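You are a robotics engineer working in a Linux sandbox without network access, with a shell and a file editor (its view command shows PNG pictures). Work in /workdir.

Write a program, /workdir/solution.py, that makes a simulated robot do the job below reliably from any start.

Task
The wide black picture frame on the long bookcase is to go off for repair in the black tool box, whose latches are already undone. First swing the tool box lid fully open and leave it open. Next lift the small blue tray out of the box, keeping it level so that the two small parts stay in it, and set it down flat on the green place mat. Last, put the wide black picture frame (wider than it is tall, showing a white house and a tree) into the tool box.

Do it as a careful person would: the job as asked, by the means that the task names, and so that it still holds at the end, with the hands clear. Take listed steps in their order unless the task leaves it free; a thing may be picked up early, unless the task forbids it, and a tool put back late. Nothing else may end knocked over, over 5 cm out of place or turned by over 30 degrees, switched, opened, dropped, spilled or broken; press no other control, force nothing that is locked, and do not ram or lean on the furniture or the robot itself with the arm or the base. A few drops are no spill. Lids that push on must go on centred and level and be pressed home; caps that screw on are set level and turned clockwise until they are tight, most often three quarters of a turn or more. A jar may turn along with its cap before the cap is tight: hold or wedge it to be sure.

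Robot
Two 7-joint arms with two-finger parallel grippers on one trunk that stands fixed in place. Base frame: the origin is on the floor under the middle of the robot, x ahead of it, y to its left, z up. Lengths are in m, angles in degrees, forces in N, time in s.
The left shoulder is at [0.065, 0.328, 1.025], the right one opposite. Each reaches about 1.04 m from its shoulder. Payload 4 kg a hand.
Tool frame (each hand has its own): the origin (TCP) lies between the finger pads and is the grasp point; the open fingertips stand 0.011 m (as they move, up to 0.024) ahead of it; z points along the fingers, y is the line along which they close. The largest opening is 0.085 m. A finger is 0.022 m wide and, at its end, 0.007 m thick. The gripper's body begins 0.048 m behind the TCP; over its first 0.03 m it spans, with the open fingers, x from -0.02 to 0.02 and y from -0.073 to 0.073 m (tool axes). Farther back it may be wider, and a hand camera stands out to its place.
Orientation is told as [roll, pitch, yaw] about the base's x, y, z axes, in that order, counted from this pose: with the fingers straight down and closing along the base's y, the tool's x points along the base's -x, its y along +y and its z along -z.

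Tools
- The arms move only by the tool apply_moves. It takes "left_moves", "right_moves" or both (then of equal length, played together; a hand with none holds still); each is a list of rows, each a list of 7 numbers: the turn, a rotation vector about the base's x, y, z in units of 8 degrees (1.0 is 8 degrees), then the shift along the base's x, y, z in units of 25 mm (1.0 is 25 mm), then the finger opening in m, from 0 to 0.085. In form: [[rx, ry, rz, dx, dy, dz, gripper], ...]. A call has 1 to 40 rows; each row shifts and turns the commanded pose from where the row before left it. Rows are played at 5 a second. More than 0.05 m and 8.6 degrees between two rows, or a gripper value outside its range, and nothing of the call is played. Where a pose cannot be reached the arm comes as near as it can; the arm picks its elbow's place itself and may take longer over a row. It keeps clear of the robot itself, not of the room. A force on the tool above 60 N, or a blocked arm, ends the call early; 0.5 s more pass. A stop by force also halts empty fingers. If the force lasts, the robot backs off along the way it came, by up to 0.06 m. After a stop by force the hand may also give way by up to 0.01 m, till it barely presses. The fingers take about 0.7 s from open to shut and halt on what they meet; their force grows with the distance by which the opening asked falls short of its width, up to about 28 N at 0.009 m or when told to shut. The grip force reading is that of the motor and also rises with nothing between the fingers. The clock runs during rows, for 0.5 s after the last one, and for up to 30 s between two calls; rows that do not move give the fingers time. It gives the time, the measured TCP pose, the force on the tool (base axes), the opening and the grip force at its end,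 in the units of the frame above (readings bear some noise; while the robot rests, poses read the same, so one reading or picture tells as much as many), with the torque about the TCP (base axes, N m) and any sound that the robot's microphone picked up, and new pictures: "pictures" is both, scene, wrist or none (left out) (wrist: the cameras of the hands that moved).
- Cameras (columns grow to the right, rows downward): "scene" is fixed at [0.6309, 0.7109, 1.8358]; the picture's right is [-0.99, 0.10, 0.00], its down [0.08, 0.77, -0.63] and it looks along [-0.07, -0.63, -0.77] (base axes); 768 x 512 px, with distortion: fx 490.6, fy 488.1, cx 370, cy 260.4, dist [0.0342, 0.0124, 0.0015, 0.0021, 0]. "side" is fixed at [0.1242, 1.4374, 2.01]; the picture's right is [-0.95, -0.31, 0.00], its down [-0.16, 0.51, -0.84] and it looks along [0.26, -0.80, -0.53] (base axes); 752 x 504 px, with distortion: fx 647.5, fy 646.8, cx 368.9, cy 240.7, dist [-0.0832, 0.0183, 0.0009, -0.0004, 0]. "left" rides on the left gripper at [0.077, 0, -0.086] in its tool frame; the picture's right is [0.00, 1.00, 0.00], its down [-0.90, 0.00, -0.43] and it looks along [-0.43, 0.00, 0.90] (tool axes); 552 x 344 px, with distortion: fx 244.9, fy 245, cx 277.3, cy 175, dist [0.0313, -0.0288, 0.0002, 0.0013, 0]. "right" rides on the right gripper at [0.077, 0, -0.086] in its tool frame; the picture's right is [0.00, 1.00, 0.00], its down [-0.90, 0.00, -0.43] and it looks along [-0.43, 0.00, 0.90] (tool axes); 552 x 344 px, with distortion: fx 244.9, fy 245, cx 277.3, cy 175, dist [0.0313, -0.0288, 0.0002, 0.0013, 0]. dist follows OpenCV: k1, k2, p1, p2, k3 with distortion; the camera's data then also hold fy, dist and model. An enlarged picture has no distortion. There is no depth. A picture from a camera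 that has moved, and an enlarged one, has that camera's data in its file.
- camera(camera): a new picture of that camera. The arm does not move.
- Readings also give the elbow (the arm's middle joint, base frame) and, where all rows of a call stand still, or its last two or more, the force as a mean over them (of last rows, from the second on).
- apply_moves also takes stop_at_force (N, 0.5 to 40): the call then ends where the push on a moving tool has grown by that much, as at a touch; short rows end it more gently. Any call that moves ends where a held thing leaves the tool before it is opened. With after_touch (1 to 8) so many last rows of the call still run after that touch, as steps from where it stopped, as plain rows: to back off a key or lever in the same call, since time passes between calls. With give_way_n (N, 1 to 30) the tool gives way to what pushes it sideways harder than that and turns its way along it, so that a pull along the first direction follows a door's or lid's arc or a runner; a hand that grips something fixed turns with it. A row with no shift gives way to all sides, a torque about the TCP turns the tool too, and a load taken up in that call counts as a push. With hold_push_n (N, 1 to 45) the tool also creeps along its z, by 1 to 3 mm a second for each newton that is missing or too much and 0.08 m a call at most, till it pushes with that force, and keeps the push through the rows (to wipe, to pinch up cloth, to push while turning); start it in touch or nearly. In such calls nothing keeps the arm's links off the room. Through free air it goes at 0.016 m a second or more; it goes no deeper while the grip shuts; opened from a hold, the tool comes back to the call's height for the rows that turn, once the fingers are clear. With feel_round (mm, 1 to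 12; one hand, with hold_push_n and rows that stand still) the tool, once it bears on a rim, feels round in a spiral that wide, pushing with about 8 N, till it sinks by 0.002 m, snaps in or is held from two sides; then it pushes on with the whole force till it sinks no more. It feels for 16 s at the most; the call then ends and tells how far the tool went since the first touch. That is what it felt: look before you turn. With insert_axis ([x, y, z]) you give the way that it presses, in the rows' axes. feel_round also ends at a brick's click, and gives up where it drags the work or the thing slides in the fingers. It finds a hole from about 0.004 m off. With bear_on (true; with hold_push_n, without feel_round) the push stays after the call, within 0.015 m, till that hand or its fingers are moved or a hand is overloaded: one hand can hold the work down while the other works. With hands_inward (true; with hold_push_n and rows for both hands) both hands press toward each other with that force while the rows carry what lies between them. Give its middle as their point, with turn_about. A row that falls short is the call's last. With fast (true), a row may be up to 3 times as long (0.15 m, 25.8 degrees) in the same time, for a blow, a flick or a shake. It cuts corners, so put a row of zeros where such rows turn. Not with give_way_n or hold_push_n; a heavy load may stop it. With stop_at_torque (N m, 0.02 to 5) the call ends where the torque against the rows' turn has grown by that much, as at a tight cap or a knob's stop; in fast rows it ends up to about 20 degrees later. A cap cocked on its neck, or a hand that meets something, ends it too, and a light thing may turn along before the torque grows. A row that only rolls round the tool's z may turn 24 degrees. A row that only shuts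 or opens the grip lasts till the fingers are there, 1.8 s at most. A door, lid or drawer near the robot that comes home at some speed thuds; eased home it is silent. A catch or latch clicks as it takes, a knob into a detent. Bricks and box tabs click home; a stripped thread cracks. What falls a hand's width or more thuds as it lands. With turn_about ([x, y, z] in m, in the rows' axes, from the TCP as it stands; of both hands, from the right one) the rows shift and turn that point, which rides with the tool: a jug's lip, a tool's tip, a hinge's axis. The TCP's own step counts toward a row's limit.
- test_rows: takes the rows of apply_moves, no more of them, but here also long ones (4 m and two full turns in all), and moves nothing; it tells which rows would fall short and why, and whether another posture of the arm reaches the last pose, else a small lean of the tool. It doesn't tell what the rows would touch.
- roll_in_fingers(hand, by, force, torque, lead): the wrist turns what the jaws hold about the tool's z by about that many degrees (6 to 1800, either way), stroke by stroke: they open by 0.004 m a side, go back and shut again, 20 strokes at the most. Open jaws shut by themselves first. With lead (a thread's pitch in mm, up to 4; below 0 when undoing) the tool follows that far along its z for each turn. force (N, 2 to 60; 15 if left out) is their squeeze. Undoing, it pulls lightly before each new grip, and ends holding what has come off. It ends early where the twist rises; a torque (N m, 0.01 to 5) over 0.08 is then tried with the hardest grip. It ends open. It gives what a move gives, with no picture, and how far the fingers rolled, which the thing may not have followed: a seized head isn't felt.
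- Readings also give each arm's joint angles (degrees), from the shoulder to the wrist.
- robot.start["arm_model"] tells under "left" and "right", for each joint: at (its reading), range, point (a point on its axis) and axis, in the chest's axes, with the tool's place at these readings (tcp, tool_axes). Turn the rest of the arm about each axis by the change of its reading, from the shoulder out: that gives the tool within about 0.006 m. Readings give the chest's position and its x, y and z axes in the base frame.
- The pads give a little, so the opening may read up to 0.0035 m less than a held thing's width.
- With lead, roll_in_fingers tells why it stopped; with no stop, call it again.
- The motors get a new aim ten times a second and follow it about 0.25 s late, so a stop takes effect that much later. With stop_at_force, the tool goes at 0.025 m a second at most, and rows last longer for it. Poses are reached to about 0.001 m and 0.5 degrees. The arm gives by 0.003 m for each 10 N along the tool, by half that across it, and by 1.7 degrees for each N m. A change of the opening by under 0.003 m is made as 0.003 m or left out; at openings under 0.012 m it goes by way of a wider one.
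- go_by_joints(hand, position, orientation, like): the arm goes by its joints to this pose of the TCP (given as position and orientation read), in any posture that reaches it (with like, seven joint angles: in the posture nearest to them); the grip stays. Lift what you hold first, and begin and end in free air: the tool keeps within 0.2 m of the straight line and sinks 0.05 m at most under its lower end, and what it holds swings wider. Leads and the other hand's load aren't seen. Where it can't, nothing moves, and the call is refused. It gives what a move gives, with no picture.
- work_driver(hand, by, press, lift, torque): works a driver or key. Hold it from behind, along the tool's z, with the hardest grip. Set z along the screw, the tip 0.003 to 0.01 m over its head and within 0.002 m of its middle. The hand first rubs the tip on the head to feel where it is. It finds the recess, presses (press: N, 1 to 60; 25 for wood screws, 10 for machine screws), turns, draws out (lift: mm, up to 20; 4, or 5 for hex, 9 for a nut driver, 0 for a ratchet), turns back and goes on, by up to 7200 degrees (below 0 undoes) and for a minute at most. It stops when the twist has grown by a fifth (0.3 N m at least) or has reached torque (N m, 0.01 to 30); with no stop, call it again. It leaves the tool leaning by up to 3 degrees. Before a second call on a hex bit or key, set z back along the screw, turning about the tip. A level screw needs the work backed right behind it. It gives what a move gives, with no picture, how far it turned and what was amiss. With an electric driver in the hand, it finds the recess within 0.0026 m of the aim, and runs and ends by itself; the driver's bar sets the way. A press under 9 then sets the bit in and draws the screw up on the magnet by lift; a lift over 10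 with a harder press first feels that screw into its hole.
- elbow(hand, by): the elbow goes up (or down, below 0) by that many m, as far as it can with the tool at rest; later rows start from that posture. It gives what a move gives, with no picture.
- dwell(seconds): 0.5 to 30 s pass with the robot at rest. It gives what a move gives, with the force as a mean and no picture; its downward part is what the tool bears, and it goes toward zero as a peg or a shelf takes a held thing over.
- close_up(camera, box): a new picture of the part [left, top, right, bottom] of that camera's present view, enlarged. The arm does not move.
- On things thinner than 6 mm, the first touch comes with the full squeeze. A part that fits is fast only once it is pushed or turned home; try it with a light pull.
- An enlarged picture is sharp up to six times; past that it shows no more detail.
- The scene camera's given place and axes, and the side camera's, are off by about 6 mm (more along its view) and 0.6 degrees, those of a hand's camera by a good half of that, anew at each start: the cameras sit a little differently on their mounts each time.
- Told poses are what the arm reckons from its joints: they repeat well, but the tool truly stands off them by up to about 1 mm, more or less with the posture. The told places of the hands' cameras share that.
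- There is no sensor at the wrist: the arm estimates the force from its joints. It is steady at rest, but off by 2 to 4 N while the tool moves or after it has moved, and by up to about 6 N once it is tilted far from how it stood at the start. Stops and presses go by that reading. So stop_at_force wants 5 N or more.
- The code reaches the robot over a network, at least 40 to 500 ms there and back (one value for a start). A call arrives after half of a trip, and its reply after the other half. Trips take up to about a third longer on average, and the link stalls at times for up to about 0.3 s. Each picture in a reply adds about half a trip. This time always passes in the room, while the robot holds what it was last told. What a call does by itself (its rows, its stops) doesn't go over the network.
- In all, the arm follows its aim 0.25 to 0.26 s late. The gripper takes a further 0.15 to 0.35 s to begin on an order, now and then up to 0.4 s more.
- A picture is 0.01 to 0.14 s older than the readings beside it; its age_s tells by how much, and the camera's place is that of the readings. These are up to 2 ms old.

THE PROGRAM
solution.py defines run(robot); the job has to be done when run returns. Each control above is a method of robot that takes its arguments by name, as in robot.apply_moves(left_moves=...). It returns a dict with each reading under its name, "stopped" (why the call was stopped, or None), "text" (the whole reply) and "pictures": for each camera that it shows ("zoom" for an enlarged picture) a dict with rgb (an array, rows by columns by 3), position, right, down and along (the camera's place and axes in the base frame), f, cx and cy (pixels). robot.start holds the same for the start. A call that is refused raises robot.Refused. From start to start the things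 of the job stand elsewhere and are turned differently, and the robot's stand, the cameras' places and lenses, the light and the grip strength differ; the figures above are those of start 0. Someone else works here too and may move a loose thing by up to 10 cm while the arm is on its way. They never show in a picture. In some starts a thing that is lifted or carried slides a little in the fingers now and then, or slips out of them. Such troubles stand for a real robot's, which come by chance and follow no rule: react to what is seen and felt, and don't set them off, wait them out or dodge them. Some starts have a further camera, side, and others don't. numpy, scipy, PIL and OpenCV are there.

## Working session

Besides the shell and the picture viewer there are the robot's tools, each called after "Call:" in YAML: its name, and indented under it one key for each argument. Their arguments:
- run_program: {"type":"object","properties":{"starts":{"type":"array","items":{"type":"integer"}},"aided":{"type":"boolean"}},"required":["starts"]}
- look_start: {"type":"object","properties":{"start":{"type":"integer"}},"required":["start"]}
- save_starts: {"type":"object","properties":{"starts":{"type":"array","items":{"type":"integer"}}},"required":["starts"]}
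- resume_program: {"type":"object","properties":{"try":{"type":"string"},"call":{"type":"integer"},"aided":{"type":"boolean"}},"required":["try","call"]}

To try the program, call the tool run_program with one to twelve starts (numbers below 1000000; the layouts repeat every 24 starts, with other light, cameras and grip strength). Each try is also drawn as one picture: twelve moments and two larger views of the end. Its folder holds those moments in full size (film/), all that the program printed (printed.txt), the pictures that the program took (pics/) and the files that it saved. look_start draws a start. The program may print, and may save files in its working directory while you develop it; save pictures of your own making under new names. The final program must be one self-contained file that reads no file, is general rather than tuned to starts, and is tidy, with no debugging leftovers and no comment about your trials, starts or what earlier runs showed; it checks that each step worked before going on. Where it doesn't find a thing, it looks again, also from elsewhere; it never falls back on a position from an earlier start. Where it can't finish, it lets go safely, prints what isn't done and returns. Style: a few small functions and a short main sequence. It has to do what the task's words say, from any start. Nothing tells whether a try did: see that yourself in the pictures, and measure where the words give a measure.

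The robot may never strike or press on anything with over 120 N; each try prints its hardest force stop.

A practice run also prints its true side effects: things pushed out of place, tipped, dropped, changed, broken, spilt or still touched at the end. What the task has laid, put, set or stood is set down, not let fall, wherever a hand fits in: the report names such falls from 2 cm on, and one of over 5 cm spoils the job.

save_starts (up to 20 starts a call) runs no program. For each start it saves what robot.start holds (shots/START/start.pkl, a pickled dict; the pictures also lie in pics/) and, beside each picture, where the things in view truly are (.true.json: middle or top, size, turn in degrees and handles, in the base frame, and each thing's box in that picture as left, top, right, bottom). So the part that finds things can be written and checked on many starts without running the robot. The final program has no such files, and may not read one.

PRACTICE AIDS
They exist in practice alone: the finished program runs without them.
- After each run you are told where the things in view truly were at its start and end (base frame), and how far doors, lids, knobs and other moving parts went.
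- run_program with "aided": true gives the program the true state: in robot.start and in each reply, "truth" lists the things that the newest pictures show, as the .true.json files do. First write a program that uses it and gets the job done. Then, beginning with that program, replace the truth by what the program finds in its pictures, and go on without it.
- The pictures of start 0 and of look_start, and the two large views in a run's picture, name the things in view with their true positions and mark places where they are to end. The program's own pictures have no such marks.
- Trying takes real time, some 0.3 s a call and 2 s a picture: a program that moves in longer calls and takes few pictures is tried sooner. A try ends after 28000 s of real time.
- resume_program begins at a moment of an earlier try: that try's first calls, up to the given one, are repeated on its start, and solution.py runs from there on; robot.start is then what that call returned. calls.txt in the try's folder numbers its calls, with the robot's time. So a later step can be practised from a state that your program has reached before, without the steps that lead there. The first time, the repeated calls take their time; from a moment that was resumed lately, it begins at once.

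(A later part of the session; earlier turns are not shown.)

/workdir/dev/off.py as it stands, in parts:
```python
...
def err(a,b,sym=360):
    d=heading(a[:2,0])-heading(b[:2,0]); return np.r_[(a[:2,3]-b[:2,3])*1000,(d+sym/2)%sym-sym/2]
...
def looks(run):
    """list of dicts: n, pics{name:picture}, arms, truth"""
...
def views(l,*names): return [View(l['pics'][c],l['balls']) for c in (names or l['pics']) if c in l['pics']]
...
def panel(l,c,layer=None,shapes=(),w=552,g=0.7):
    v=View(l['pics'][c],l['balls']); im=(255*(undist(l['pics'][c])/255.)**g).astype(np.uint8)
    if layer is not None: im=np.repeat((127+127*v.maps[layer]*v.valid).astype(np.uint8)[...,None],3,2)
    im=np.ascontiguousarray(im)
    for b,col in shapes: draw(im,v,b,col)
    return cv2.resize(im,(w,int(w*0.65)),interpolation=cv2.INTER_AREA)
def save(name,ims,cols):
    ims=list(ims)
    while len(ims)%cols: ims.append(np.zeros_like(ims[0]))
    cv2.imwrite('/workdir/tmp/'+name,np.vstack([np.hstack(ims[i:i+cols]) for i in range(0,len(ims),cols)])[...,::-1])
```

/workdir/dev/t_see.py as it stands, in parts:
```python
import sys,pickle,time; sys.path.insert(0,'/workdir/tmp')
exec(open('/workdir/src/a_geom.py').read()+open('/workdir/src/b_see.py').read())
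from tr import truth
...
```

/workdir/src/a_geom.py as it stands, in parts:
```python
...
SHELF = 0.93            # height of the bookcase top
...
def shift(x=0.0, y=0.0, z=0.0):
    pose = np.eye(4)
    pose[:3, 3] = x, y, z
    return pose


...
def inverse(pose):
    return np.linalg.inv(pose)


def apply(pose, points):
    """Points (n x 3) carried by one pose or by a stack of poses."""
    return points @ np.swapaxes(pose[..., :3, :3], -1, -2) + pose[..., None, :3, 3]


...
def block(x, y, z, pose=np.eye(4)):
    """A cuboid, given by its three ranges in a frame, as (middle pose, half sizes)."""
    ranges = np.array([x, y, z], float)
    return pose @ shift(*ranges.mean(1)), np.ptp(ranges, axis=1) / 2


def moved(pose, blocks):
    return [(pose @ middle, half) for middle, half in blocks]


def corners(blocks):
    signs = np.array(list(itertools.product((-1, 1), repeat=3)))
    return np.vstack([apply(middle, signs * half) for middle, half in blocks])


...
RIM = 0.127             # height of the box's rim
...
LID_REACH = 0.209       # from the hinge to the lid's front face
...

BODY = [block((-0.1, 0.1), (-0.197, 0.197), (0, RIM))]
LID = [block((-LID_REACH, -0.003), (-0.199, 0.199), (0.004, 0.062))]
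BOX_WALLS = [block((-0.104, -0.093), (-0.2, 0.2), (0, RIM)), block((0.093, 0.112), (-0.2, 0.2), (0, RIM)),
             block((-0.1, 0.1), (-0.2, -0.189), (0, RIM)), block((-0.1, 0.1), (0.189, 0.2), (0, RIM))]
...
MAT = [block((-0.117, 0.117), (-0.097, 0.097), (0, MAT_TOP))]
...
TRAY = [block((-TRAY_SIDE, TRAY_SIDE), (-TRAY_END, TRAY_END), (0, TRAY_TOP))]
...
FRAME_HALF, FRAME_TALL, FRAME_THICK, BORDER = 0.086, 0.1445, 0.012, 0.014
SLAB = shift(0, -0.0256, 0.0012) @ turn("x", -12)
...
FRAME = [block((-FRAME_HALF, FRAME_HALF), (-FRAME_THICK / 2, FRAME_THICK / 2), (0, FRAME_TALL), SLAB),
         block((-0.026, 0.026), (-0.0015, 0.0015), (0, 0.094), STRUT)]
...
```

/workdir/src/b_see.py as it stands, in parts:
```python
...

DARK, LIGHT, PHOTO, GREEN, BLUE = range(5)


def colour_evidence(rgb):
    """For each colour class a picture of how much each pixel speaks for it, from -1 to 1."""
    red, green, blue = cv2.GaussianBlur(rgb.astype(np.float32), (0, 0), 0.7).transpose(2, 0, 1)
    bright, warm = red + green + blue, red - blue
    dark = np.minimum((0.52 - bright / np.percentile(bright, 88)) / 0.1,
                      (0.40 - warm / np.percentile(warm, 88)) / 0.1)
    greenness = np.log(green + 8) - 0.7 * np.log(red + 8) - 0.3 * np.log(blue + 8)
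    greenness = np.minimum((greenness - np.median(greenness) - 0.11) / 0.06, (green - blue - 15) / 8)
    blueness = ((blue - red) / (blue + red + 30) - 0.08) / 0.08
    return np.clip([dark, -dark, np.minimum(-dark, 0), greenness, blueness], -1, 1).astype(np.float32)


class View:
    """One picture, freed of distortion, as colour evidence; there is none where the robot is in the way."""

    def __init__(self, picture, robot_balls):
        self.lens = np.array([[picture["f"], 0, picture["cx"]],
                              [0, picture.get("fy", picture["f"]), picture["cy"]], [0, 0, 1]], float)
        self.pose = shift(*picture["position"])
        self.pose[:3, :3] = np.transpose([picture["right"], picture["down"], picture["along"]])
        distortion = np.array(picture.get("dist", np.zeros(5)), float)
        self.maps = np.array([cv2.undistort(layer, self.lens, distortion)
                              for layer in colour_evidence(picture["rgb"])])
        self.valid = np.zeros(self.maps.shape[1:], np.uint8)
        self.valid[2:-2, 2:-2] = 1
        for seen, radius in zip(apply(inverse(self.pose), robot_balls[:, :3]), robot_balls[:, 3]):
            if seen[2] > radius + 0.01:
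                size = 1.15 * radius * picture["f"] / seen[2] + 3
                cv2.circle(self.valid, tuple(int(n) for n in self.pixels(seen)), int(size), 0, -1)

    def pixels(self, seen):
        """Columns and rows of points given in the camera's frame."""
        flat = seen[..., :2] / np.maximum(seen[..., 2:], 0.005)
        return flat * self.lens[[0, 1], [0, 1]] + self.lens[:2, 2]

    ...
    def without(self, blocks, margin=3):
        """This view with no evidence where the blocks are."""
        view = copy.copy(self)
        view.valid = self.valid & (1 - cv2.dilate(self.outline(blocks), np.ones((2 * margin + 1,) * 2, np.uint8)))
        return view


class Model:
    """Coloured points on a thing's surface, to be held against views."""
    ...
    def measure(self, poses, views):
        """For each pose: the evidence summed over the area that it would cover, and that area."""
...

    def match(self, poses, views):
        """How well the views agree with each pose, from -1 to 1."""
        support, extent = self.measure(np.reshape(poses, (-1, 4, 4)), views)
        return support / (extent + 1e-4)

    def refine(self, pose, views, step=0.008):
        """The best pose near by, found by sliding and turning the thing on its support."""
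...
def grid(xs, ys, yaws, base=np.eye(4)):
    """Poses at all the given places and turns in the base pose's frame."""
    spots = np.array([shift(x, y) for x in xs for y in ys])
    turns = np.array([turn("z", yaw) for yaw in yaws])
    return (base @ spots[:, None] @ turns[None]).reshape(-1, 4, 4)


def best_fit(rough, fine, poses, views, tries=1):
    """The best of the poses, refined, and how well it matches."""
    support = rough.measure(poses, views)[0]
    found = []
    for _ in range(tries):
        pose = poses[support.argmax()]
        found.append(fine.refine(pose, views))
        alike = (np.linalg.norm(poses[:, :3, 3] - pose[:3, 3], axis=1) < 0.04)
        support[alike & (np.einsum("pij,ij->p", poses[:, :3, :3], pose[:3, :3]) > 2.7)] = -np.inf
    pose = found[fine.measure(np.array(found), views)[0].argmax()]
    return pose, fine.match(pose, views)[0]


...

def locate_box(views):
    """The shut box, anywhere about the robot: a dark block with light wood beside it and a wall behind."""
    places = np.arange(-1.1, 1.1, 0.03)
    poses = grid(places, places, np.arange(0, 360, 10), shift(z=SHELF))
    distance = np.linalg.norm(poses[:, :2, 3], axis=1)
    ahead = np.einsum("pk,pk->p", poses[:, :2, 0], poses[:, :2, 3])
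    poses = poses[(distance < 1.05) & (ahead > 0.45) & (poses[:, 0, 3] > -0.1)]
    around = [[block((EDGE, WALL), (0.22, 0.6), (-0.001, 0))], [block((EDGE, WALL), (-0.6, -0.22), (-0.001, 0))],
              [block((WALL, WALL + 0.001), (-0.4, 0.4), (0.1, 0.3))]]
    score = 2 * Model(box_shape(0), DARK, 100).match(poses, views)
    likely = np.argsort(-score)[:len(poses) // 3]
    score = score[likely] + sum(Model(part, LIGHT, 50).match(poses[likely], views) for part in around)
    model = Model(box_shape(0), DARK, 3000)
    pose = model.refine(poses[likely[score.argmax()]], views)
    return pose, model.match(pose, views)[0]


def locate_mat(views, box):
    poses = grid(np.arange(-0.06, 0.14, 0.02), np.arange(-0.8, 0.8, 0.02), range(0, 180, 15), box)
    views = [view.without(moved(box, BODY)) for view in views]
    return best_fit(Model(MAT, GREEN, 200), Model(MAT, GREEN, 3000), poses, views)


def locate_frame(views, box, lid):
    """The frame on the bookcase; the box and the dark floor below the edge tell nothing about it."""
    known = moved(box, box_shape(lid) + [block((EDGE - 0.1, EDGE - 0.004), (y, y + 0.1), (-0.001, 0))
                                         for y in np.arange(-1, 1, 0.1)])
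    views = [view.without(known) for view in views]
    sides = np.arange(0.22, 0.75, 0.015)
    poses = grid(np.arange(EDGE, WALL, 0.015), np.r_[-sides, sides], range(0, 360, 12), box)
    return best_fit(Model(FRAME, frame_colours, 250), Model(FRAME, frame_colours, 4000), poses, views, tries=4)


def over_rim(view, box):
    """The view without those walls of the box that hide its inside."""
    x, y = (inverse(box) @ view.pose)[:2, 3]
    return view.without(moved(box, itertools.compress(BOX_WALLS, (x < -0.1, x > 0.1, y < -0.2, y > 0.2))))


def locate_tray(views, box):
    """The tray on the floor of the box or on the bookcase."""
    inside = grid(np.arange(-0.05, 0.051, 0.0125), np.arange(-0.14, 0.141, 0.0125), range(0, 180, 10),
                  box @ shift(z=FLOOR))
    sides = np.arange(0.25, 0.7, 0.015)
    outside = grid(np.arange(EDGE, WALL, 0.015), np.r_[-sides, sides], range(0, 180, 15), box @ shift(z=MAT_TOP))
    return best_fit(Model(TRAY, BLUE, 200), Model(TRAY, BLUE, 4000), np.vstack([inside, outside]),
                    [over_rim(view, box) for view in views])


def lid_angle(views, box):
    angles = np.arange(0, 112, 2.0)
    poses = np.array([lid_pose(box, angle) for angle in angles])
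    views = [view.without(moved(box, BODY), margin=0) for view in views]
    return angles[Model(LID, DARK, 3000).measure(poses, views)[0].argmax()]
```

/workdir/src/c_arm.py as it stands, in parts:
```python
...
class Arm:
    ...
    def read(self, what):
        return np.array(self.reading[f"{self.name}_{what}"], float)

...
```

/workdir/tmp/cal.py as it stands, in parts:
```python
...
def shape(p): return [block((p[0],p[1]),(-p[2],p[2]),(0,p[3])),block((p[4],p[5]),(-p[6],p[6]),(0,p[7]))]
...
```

View /workdir/tmp/h6.png

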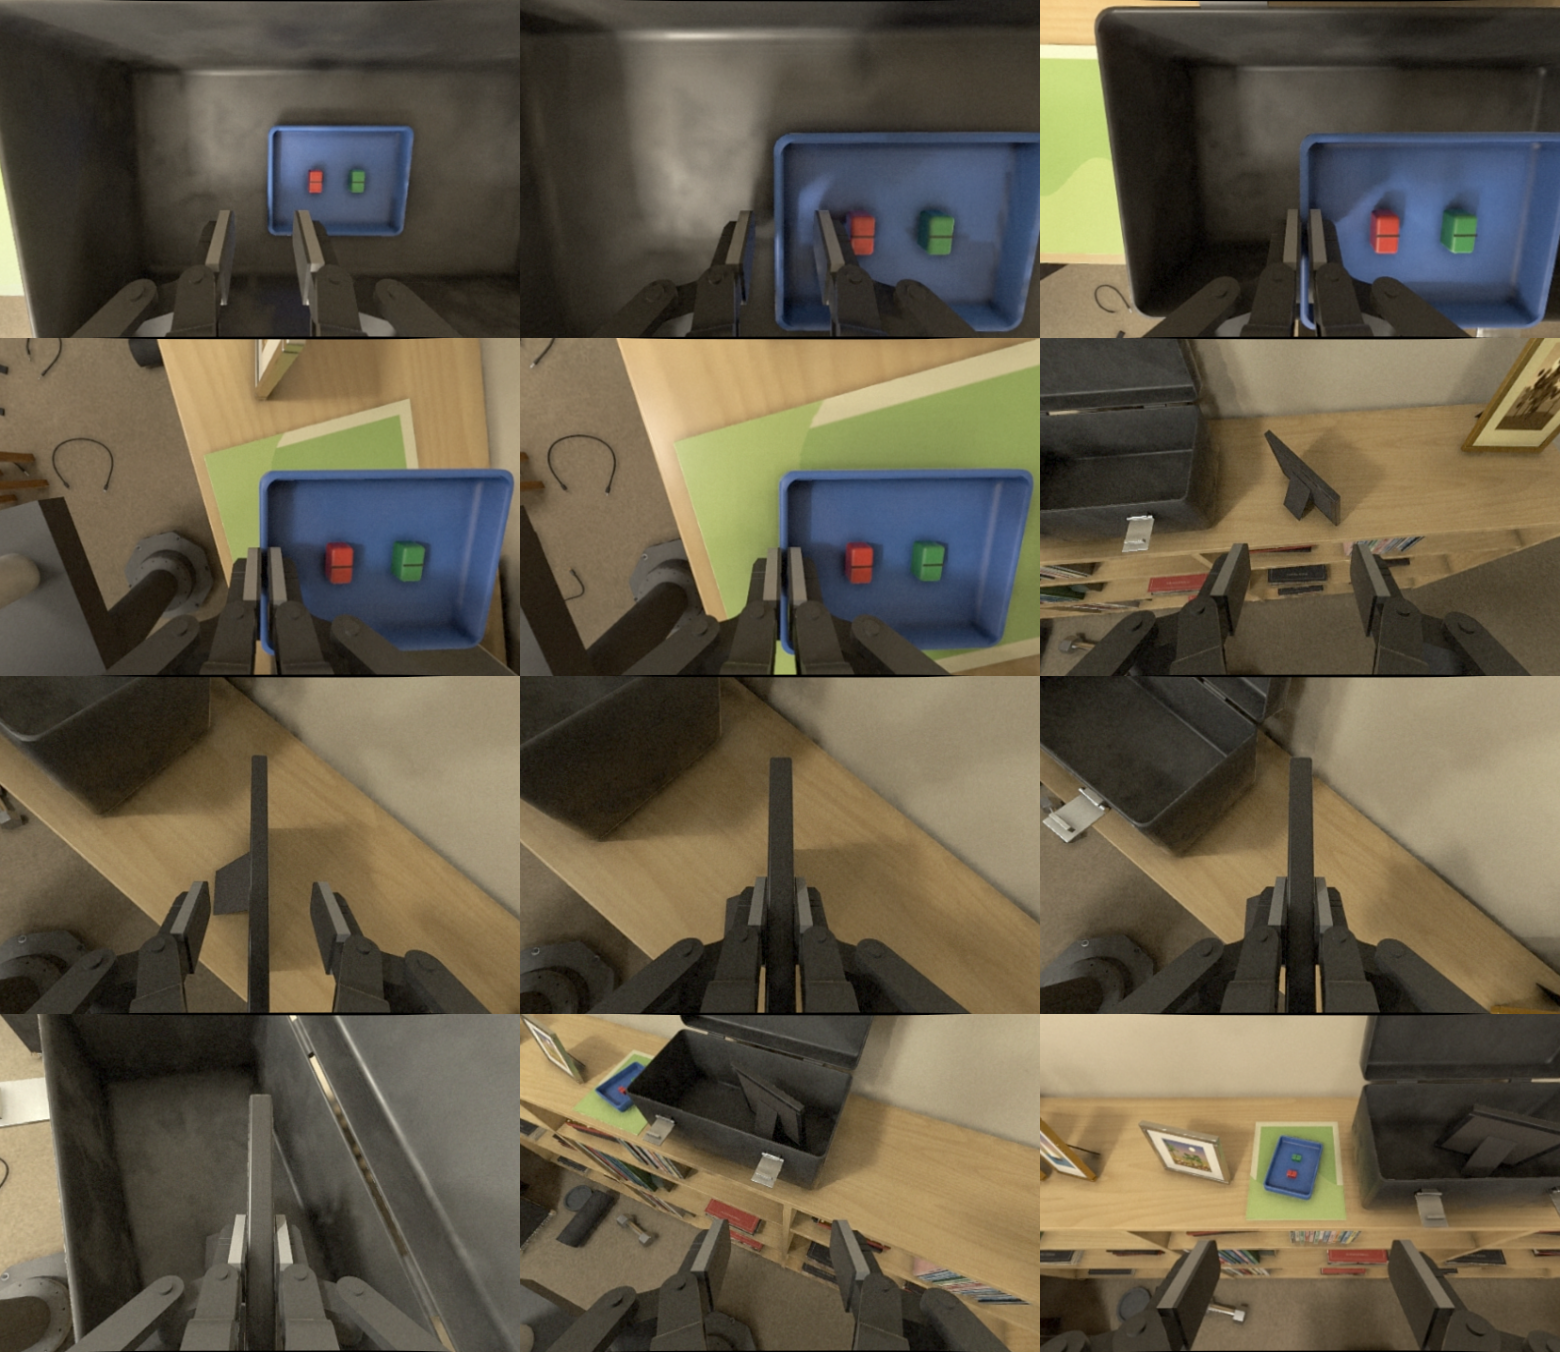

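```bash
cd /workdir && python3 - <<'EOF'
p='src/a_geom.py'; s=open(p).read()
s=s.replace('''BODY = [block((-0.1, 0.1), (-0.197, 0.197), (0, RIM))]
LID = [block((-LID_REACH, -0.003), (-0.199, 0.199), (0.004, 0.062))]
''','''SHUT_BOX = [block((-0.098, 0.098), (-0.195, 0.195), (0, 0.174))]
BODY = [block((-0.1, 0.1), (-0.197, 0.197), (0, RIM))]
LID = [block((-LID_REACH, -0.003), (-0.199, 0.199), (0.004, 0.055))]
''')
s=s.replace('''def corners(blocks):''','''def grown(blocks, margin):
    return [(middle, half + margin) for middle, half in blocks]


def corners(blocks):''')
open(p,'w').write(s)
p='src/b_see.py'; s=open(p).read()
a=s.index('def colour_evidence'); b=s.index('class View')
s=s[:a]+'''def colour_evidence(rgb):
    """For each colour class a picture of how much each pixel speaks for it, from -1 to 1."""
    red, green, blue = cv2.GaussianBlur(rgb.astype(np.float32), (0, 0), 0.7).transpose(2, 0, 1)
    bright, warm = red + green + blue, red - blue
    blueness = ((blue - red) / (blue + red + 30) - 0.08) / 0.08
    dark = np.min([(0.52 - bright / np.percentile(bright, 88)) / 0.1,
                   (0.40 - warm / max(np.percentile(warm, 88), 1)) / 0.1, -blueness], axis=0)
    greenness = np.log(green + 8) - 0.7 * np.log(red + 8) - 0.3 * np.log(blue + 8)
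    greenness = np.minimum((greenness - np.percentile(greenness, 25) - 0.125) / 0.06, (green - blue - 15) / 8)
    greenness[blueness > 0] = 0         # the tray may hide the mat
    return np.clip([dark, np.minimum(-dark, 0), greenness, blueness], -1, 1).astype(np.float32)


'''+s[b:]
s=s.replace("DARK, LIGHT, PHOTO, GREEN, BLUE = range(5)","DARK, PHOTO, GREEN, BLUE = range(4)")
s=s.replace("size = 1.15 * radius * picture[\"f\"] / seen[2] + 3","size = (radius + 0.004) * picture[\"f\"] * np.linalg.norm(seen) / seen[2] ** 2 + 2")
s=s.replace('''    def match(self, poses, views):
        """How well the views agree with each pose, from -1 to 1."""
        support, extent = self.measure(np.reshape(poses, (-1, 4, 4)), views)
        return support / (extent + 1e-4)
''','''    def match(self, poses, views, doubt=0.001):
        """How well the views agree with each pose, from -1 to 1; near 0 where it covers less than the doubt."""
        support, extent = self.measure(np.reshape(poses, (-1, 4, 4)), views)
        return support / (extent + doubt)
''')
a=s.index('def locate_box'); b=s.index('def locate_mat')
s=s[:a]+'''def locate_box(views):
    """The shut box, anywhere about the robot: a dark block in light surroundings, its hinge on the far side."""
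    places = np.arange(-1.1, 1.1, 0.03)
    poses = grid(places, places, np.arange(0, 360, 10), shift(z=SHELF))
    distance = np.linalg.norm(poses[:, :2, 3], axis=1)
    ahead = np.einsum("pk,pk->p", poses[:, :2, 0], poses[:, :2, 3])
    poses = poses[(distance < 1.05) & (ahead > 0.45) & (poses[:, 0, 3] > -0.1)]
    score = (3 * Model(SHUT_BOX, DARK, 150).match(poses, views, 0.03)
             - 2 * Model(grown(SHUT_BOX, 0.05), DARK, 150).match(poses, views))
    model = Model(SHUT_BOX, DARK, 8000)
    pose = model.refine(poses[score.argmax()], views)
    return pose, model.match(pose, views)[0]


'''+s[b:]
open(p,'w').write(s)
EOF
cat > tmp/ev.py <<'EOF'
import sys; sys.path.insert(0,'/workdir/dev')
from off import *
runs=['runs/010_start0']+[f'runs/011_start{i}' for i in range(1,7)]
for r in runs:
    L=looks(r); T=L[0]['T']; b,m=locate_box(views(L[0])); s=f'{r} box {err(b,T["box"])} {m:.2f}'
    if '011_start3' not in r:
        b2=Model(SHUT_BOX,DARK,20000).refine(b,views(L[1],'left')); s+=f' left {err(b2,T["box"])}'
        b2=Model(SHUT_BOX,DARK,20000).refine(b,views(L[1])); s+=f' both {err(b2,T["box"])}'
        b2=Model(SHUT_BOX,DARK,20000).refine(b,views(L[2])); s+=f' close {err(b2,T["box"])}'
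    print(s)
    if len(L)>12:
        box=L[3]['T']['box']
        for k in (4,9,10,11):
            p,m=locate_mat(views(L[k]),box); print('   mat',k,err(p,L[k]['T']['mat'],180),round(m,2),end='')
        p,m=locate_frame(views(L[13]),box,100); print('\n   frame',err(p,L[13]['T']['frame']),round(m,2),'lid',lid_angle(views(L[3]),box),lid_angle(views(L[0]),box))
EOF
python3 tmp/ev.py
```

```text
runs/010_start0 box [-419.5 -425.5  -43.8] -0.10 left [-380. -362.   -4.] both [-437.5 -436.5  -34.2] close [-419.5 -425.5  -43.8]
   mat 4 [-8.4 -1.7  0.4] 0.85   mat 9 [ -8.   59.8 -75.9] 0.97   mat 10 [-3.9 -9.2 -3.4] 0.36   mat 11 [-8.4 -6.2 -5.6] 0.5
   frame [ 1.3 -0.4 -0.4] 0.86 lid 102.0 0.0
runs/011_start1 box [3.5 0.5 0.5] 0.91 left [-1.5  0.5 -0.2] both [-0.5  1.5  0.2] close [-80.   24.  -31.8]
runs/011_start2 box [ 2.5 -2.  -1.2] 0.89 left [ 3.   3.  -1.5] both [-0.5  3.  -0.8] close [-101.5   14.   -25.2]
   mat 4 [-2.9  3.9  0.8] 0.85   mat 9 [-24.7 -11.3 -22.7] 0.96   mat 10 [-5.4 -5.1 -2.7] 0.35   mat 11 [-10.2  -1.8  -4.7] 0.49
   frame [-0.1  7.1  1.1] 0.29 lid 106.0 0.0
runs/011_start3 box [-433.5  530.   110.2] 0.81
runs/011_start4 box [-1.  -3.   0.5] 0.90 left [-1.5  1.5  0. ] both [-1.   1.  -0.5] close [ 1.5  7.  -1.8]
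runs/011_start5 box [ 5.5 -3.5  1.8] 0.88 left [ 0.   2.  -0.5] both [3. 2. 0.] close [-114.5  -61.    18.8]
   mat 4 [ 8.6 -0.6  1.9] 0.82   mat 9 [ -121.  -1129.2    -5.9] 0.0   mat 10 [ 3.7  7.3 -4.1] 0.46   mat 11 [ 3.2 10.4 -8.6] 0.55
   frame [-172.8 1148.    31.1] 0.0 lid 92.0 0.0
runs/011_start6 box [ 6.  -2.   2.5] 0.88 left [-0.5  1.5 -0.5] both [ 0.   2.  -0.2] close [-134.   -38.   -23.5]
```

```bash
cd /workdir && python3 - <<'EOF'
import sys; sys.path.insert(0,'/workdir/dev')
from off import *
ims=[]
for r in (2,5):
  l=looks(f'/workdir/runs/011_start{r}')[13]
  for c in ('right','scene'):
    sh=[(moved(l['T']['frame'],FRAME),(255,0,255))]
    ims+=[panel(l,c,None,[],760),panel(l,c,DARK,sh,760)]
save('h7.png',ims,2)
EOF
```

```text
(no output)
```

View /workdir/tmp/h7.png

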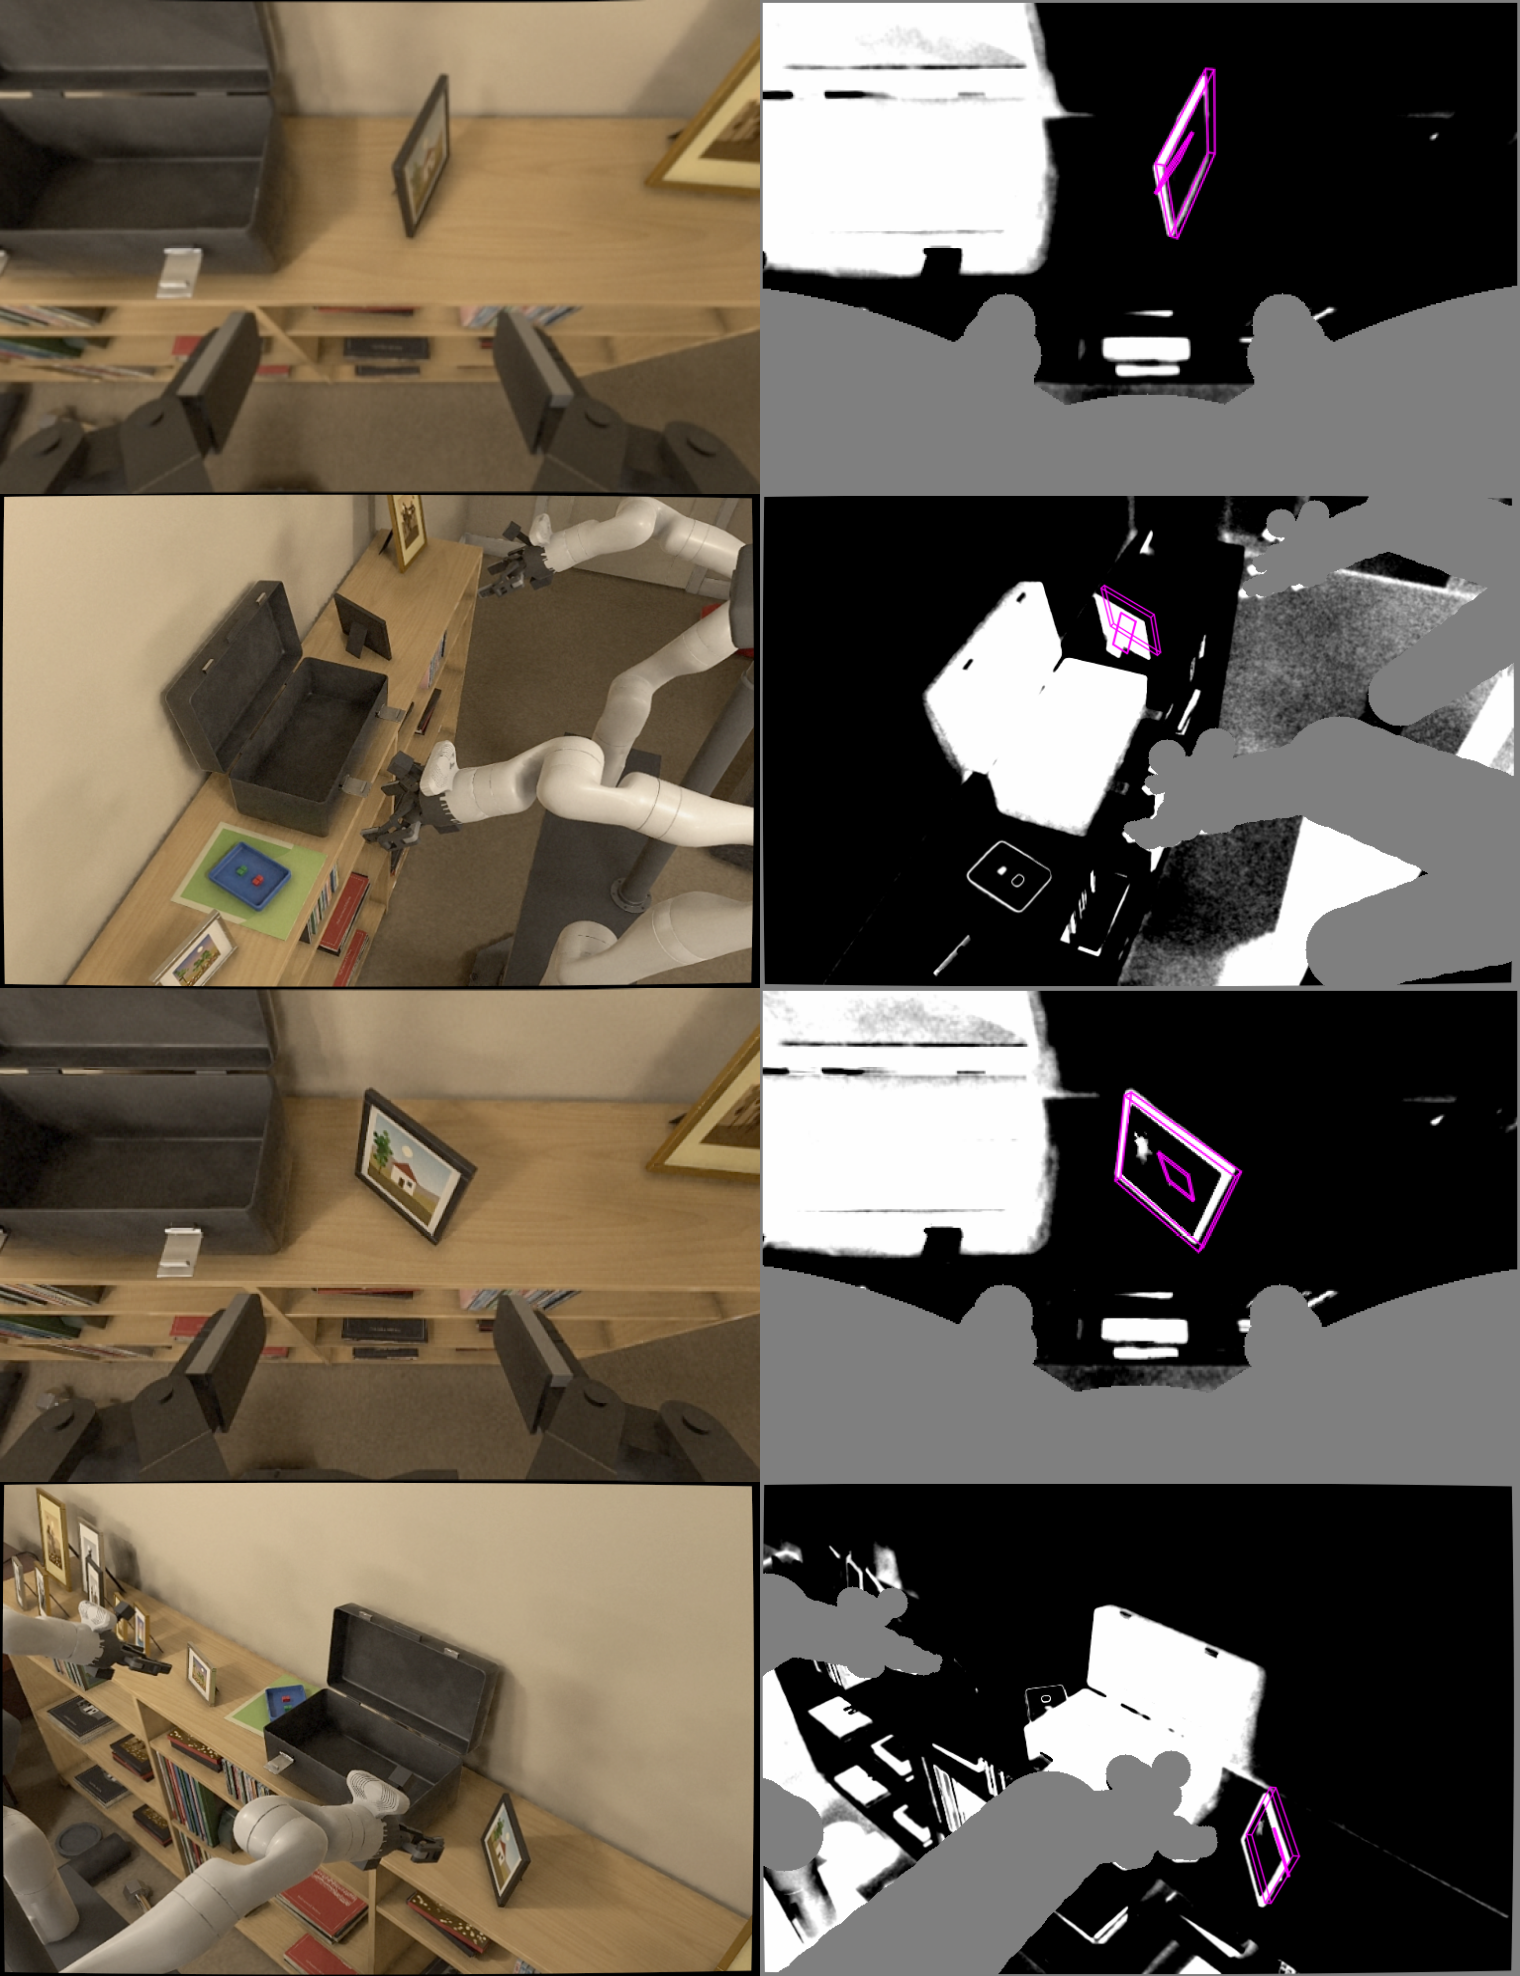

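```bash
cd /workdir && python3 - <<'EOF'
p='src/b_see.py'; s=open(p).read()
a=s.index('        self.valid = np.zeros(self.maps.shape[1:], np.uint8)'); b=s.index('    def pixels(self, seen)')
s=s[:a]+'''        height, width = self.maps.shape[1:]
        rays = np.dstack(np.broadcast_arrays(*np.meshgrid(np.arange(1.5, width, 4), np.arange(1.5, height, 4)), 1))
        rays = rays @ inverse(self.lens).T
        rays /= np.linalg.norm(rays, axis=-1, keepdims=True)
        seen, radius = apply(inverse(self.pose), robot_balls[:, :3]), robot_balls[:, 3] + 0.004
        tangent = np.sqrt(np.maximum((seen ** 2).sum(1) - radius ** 2, 0))
        hidden = ((rays @ seen.T > tangent) & (tangent > 0.03)).any(-1)
        self.valid = cv2.resize(np.uint8(~hidden), (width, height), interpolation=cv2.INTER_NEAREST)
        self.valid[[0, -1]] = self.valid[:, [0, -1]] = 0

'''+s[b:]
a=s.index('def best_fit'); b=s.index('def locate_box')
s=s[:a]+'''def best_fit(blocks, colour, poses, views, tries=1):
    """The best of the poses, refined, and how well it matches."""
    support, extent = Model(blocks, colour, 250).measure(poses, views)
    promise = support + 0.5 * extent            # a partial overlap counts for a start
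    model, found = Model(blocks, colour, 5000), []
    for _ in range(tries):
        pose = poses[promise.argmax()]
        found.append(model.refine(pose, views))
        alike = np.linalg.norm(poses[:, :3, 3] - pose[:3, 3], axis=1) < 0.04
        promise[alike & (np.einsum("pij,ij->p", poses[:, :3, :3], pose[:3, :3]) > 2.7)] = -np.inf
    pose = found[model.measure(np.array(found), views)[0].argmax()]
    return pose, model.match(pose, views)[0]


def frame_colours(points, normals):
    """Dark, but for what lies behind the photo as seen from the front."""
    on_slab = apply(inverse(SLAB), points)
    photo = ((normals @ SLAB[:3, 1] < -0.8) & (np.abs(on_slab[:, 0]) < FRAME_HALF - BORDER)
             & ((np.abs(on_slab[:, 2] - FRAME_TALL / 2) < FRAME_TALL / 2 - BORDER) | (on_slab[:, 1] > 0)))
    return np.where(photo, PHOTO, DARK)


'''+s[b:]
s=s.replace("best_fit(Model(MAT, GREEN, 200), Model(MAT, GREEN, 3000), poses, views)","best_fit(MAT, GREEN, poses, views)")
s=s.replace("best_fit(Model(FRAME, frame_colours, 250), Model(FRAME, frame_colours, 4000), poses, views, tries=4)","best_fit(FRAME, frame_colours, poses, views, tries=6)")
s=s.replace('''best_fit(Model(TRAY, BLUE, 200), Model(TRAY, BLUE, 4000), np.vstack([inside, outside]),
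                    [over_rim(view, box) for view in views])''','''best_fit(TRAY, BLUE, np.vstack([inside, outside]), [over_rim(view, box) for view in views])''')
s=s.replace('''    score = (3 * Model(SHUT_BOX, DARK, 150).match(poses, views, 0.03)
             - 2 * Model(grown(SHUT_BOX, 0.05), DARK, 150).match(poses, views))
''','''    inside = Model(SHUT_BOX, DARK, 150).match(poses, views, 0.03)
    score = inside - np.maximum(Model(grown(SHUT_BOX, 0.07), DARK, 150).match(poses, views), 0)
''')
open(p,'w').write(s)
EOF
cat > tmp/ev.py <<'EOF'
import sys; sys.path.insert(0,'/workdir/dev')
from off import *
runs=['runs/010_start0']+[f'runs/011_start{i}' for i in range(1,7)]
for r in runs:
    L=looks(r); T=L[0]['T']; b,m=locate_box(views(L[0])); s=f'{r} box {err(b,T["box"])} {m:.2f}'
    if '011_start3' not in r:
        b2=Model(SHUT_BOX,DARK,20000).refine(b,views(L[1],'left')); s+=f' left {err(b2,T["box"])}'
        b2=Model(SHUT_BOX,DARK,20000).refine(b,views(L[1])); s+=f' both {err(b2,T["box"])}'
    print(s)
    for k in (0,):
        p,m=locate_frame(views(L[k]),T['box'],0); print('   frame',err(p,L[k]['T']['frame']),round(m,2))
    if len(L)>12:
        box=L[3]['T']['box']
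        for k in (4,9,10,11):
            p,m=locate_mat(views(L[k]),box); print('   mat',k,err(p,L[k]['T']['mat'],180),round(m,2),'at true %.2f'%Model(MAT,GREEN,2000).match(L[k]['T']['mat'],[v.without(moved(box,BODY)) for v in views(L[k])])[0],end='')
        p,m=locate_frame(views(L[13]),box,100); print('\n   frame',err(p,L[13]['T']['frame']),round(m,2),'lid',lid_angle(views(L[3]),box),lid_angle(views(L[0]),box))
EOF
python3 tmp/ev.py
```

```text
runs/010_start0 box [ 3.5 -7.5  0.2] 0.89 left [-3.   2.  -1.8] both [ 0.5  0.5 -1.8]
   frame [ 3.   1.5 -0.2] 0.86
   mat 4 [-8.9 -0.2 -0.1] 0.85 at true 0.82   mat 9 [-11.2  24.8   0.1] 0.97 at true 0.92   mat 10 [-5.4 -9.2 -3.9] 0.34 at true 0.29   mat 11 [-7.4 -7.2 -4.1] 0.44 at true 0.38
   frame [ 3.1  0.4 -0.6] 0.86 lid 102.0 0.0
runs/011_start1 box [4. 1. 0.] 0.91 left [-1.5  0.5 -0.2] both [-0.5  1.5  0.2]
   frame [ 1.   5.5 -0.8] 0.88
runs/011_start2 box [ 2.5 -2.  -1.2] 0.89 left [ 3.   3.  -1.5] both [-0.5  3.  -0.8]
   frame [-1.   7.5  1.2] 0.27
   mat 4 [-2.9  4.4  0.3] 0.85 at true 0.84   mat 9 [-5.8 56.4  0.8] 0.95 at true 0.93   mat 10 [-5.4 -2.6 -3.4] 0.33 at true 0.31   mat 11 [-8.9 -1.6 -4.4] 0.41 at true 0.36
   frame [-0.6  7.1  1.8] 0.29 lid 106.0 0.0
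runs/011_start3 box [ 0. -7.  2.] 0.90
   frame [-2.   0.  -1.5] 0.85
runs/011_start4 box [-1.  -3.   0.5] 0.90 left [-1.5  1.   0. ] both [-1.   1.  -0.5]
   frame [1.  2.  0.8] 0.44
runs/011_start5 box [ 5.5 -3.5  1.8] 0.88 left [ 0.   2.  -0.5] both [3. 2. 0.]
   frame [ 8.   1.  -1.5] 0.27
   mat 4 [ 8.1 -2.1  1.6] 0.82 at true 0.77   mat 9 [ -121.  -1129.2    -5.9] 0.0 at true -0.85   mat 10 [ 3.2  4.8 -4.4] 0.42 at true 0.38   mat 11 [22.2 27.3 84.1] 0.39 at true 0.32
   frame [ 9.6  2.5 -2.1] 0.24 lid 92.0 0.0
runs/011_start6 box [ 6.  -1.5  1.2] 0.88 left [-0.5  1.5 -0.5] both [ 1.5  2.  -0.2]
   frame [8. 1. 0.] 0.29
```

```bash
cd /workdir && python3 - <<'EOF'
import sys; sys.path.insert(0,'/workdir/dev')
import off
from off import *
ims=[]
L=looks(f'/workdir/runs/011_start5')
for k in (9,10,11):
    l=L[k]; sh=[(moved(l['T']['mat'],MAT),(255,0,255))]
    ims+=[panel(l,'left',None,sh,460),panel(l,'left',GREEN,sh,460),panel(l,'left',BLUE,[],460)]
save('h8.png',ims,3)
for b in (0.008,0.010,0.012,0.014):
    off.BORDER=b; o=[]
    for r in (2,4,5,6):
        l=looks(f'/workdir/runs/011_start{r}')[0]; v=views(l,'right'); m=Model(FRAME,frame_colours,6000); p=m.refine(l['T']['frame'],v,0.004)
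        s,e=m.measure(p[None],v); o.append((round(s[0]*1000,1),round(s[0]/e[0],2),err(p,l['T']['frame'])))
    print(b,*o)
EOF
```

```text
0.008 (np.float64(5.2), np.float64(0.26), array([-7.5,  7.5,  2.2])) (np.float64(6.8), np.float64(0.34), array([-2.,  2.,  2.])) (np.float64(9.7), np.float64(0.41), array([ 8.,  2., -3.])) (np.float64(10.3), np.float64(0.45), array([ 7.5,  1. , -2.5]))
0.01 (np.float64(5.1), np.float64(0.24), array([-9. ,  8. ,  2.5])) (np.float64(7.6), np.float64(0.36), array([-0.5,  2. ,  2. ])) (np.float64(13.7), np.float64(0.51), array([ 8. ,  1.5, -2. ])) (np.float64(15.0), np.float64(0.57), array([ 7. ,  0.5, -0.8]))
0.012 (np.float64(5.2), np.float64(0.23), array([-6.5,  7.5,  2.2])) (np.float64(8.4), np.float64(0.38), array([1.5, 1.5, 1.8])) (np.float64(16.2), np.float64(0.54), array([ 8.5,  0.5, -1.2])) (np.float64(16.5), np.float64(0.55), array([ 7.5,  0. , -0.2]))
0.014 (np.float64(5.2), np.float64(0.22), array([-3. ,  7.5,  1.5])) (np.float64(8.8), np.float64(0.37), array([3.5, 1. , 1. ])) (np.float64(15.1), np.float64(0.45), array([ 8.5,  1.5, -1. ])) (np.float64(14.3), np.float64(0.43), array([8. , 1. , 0.5]))
```

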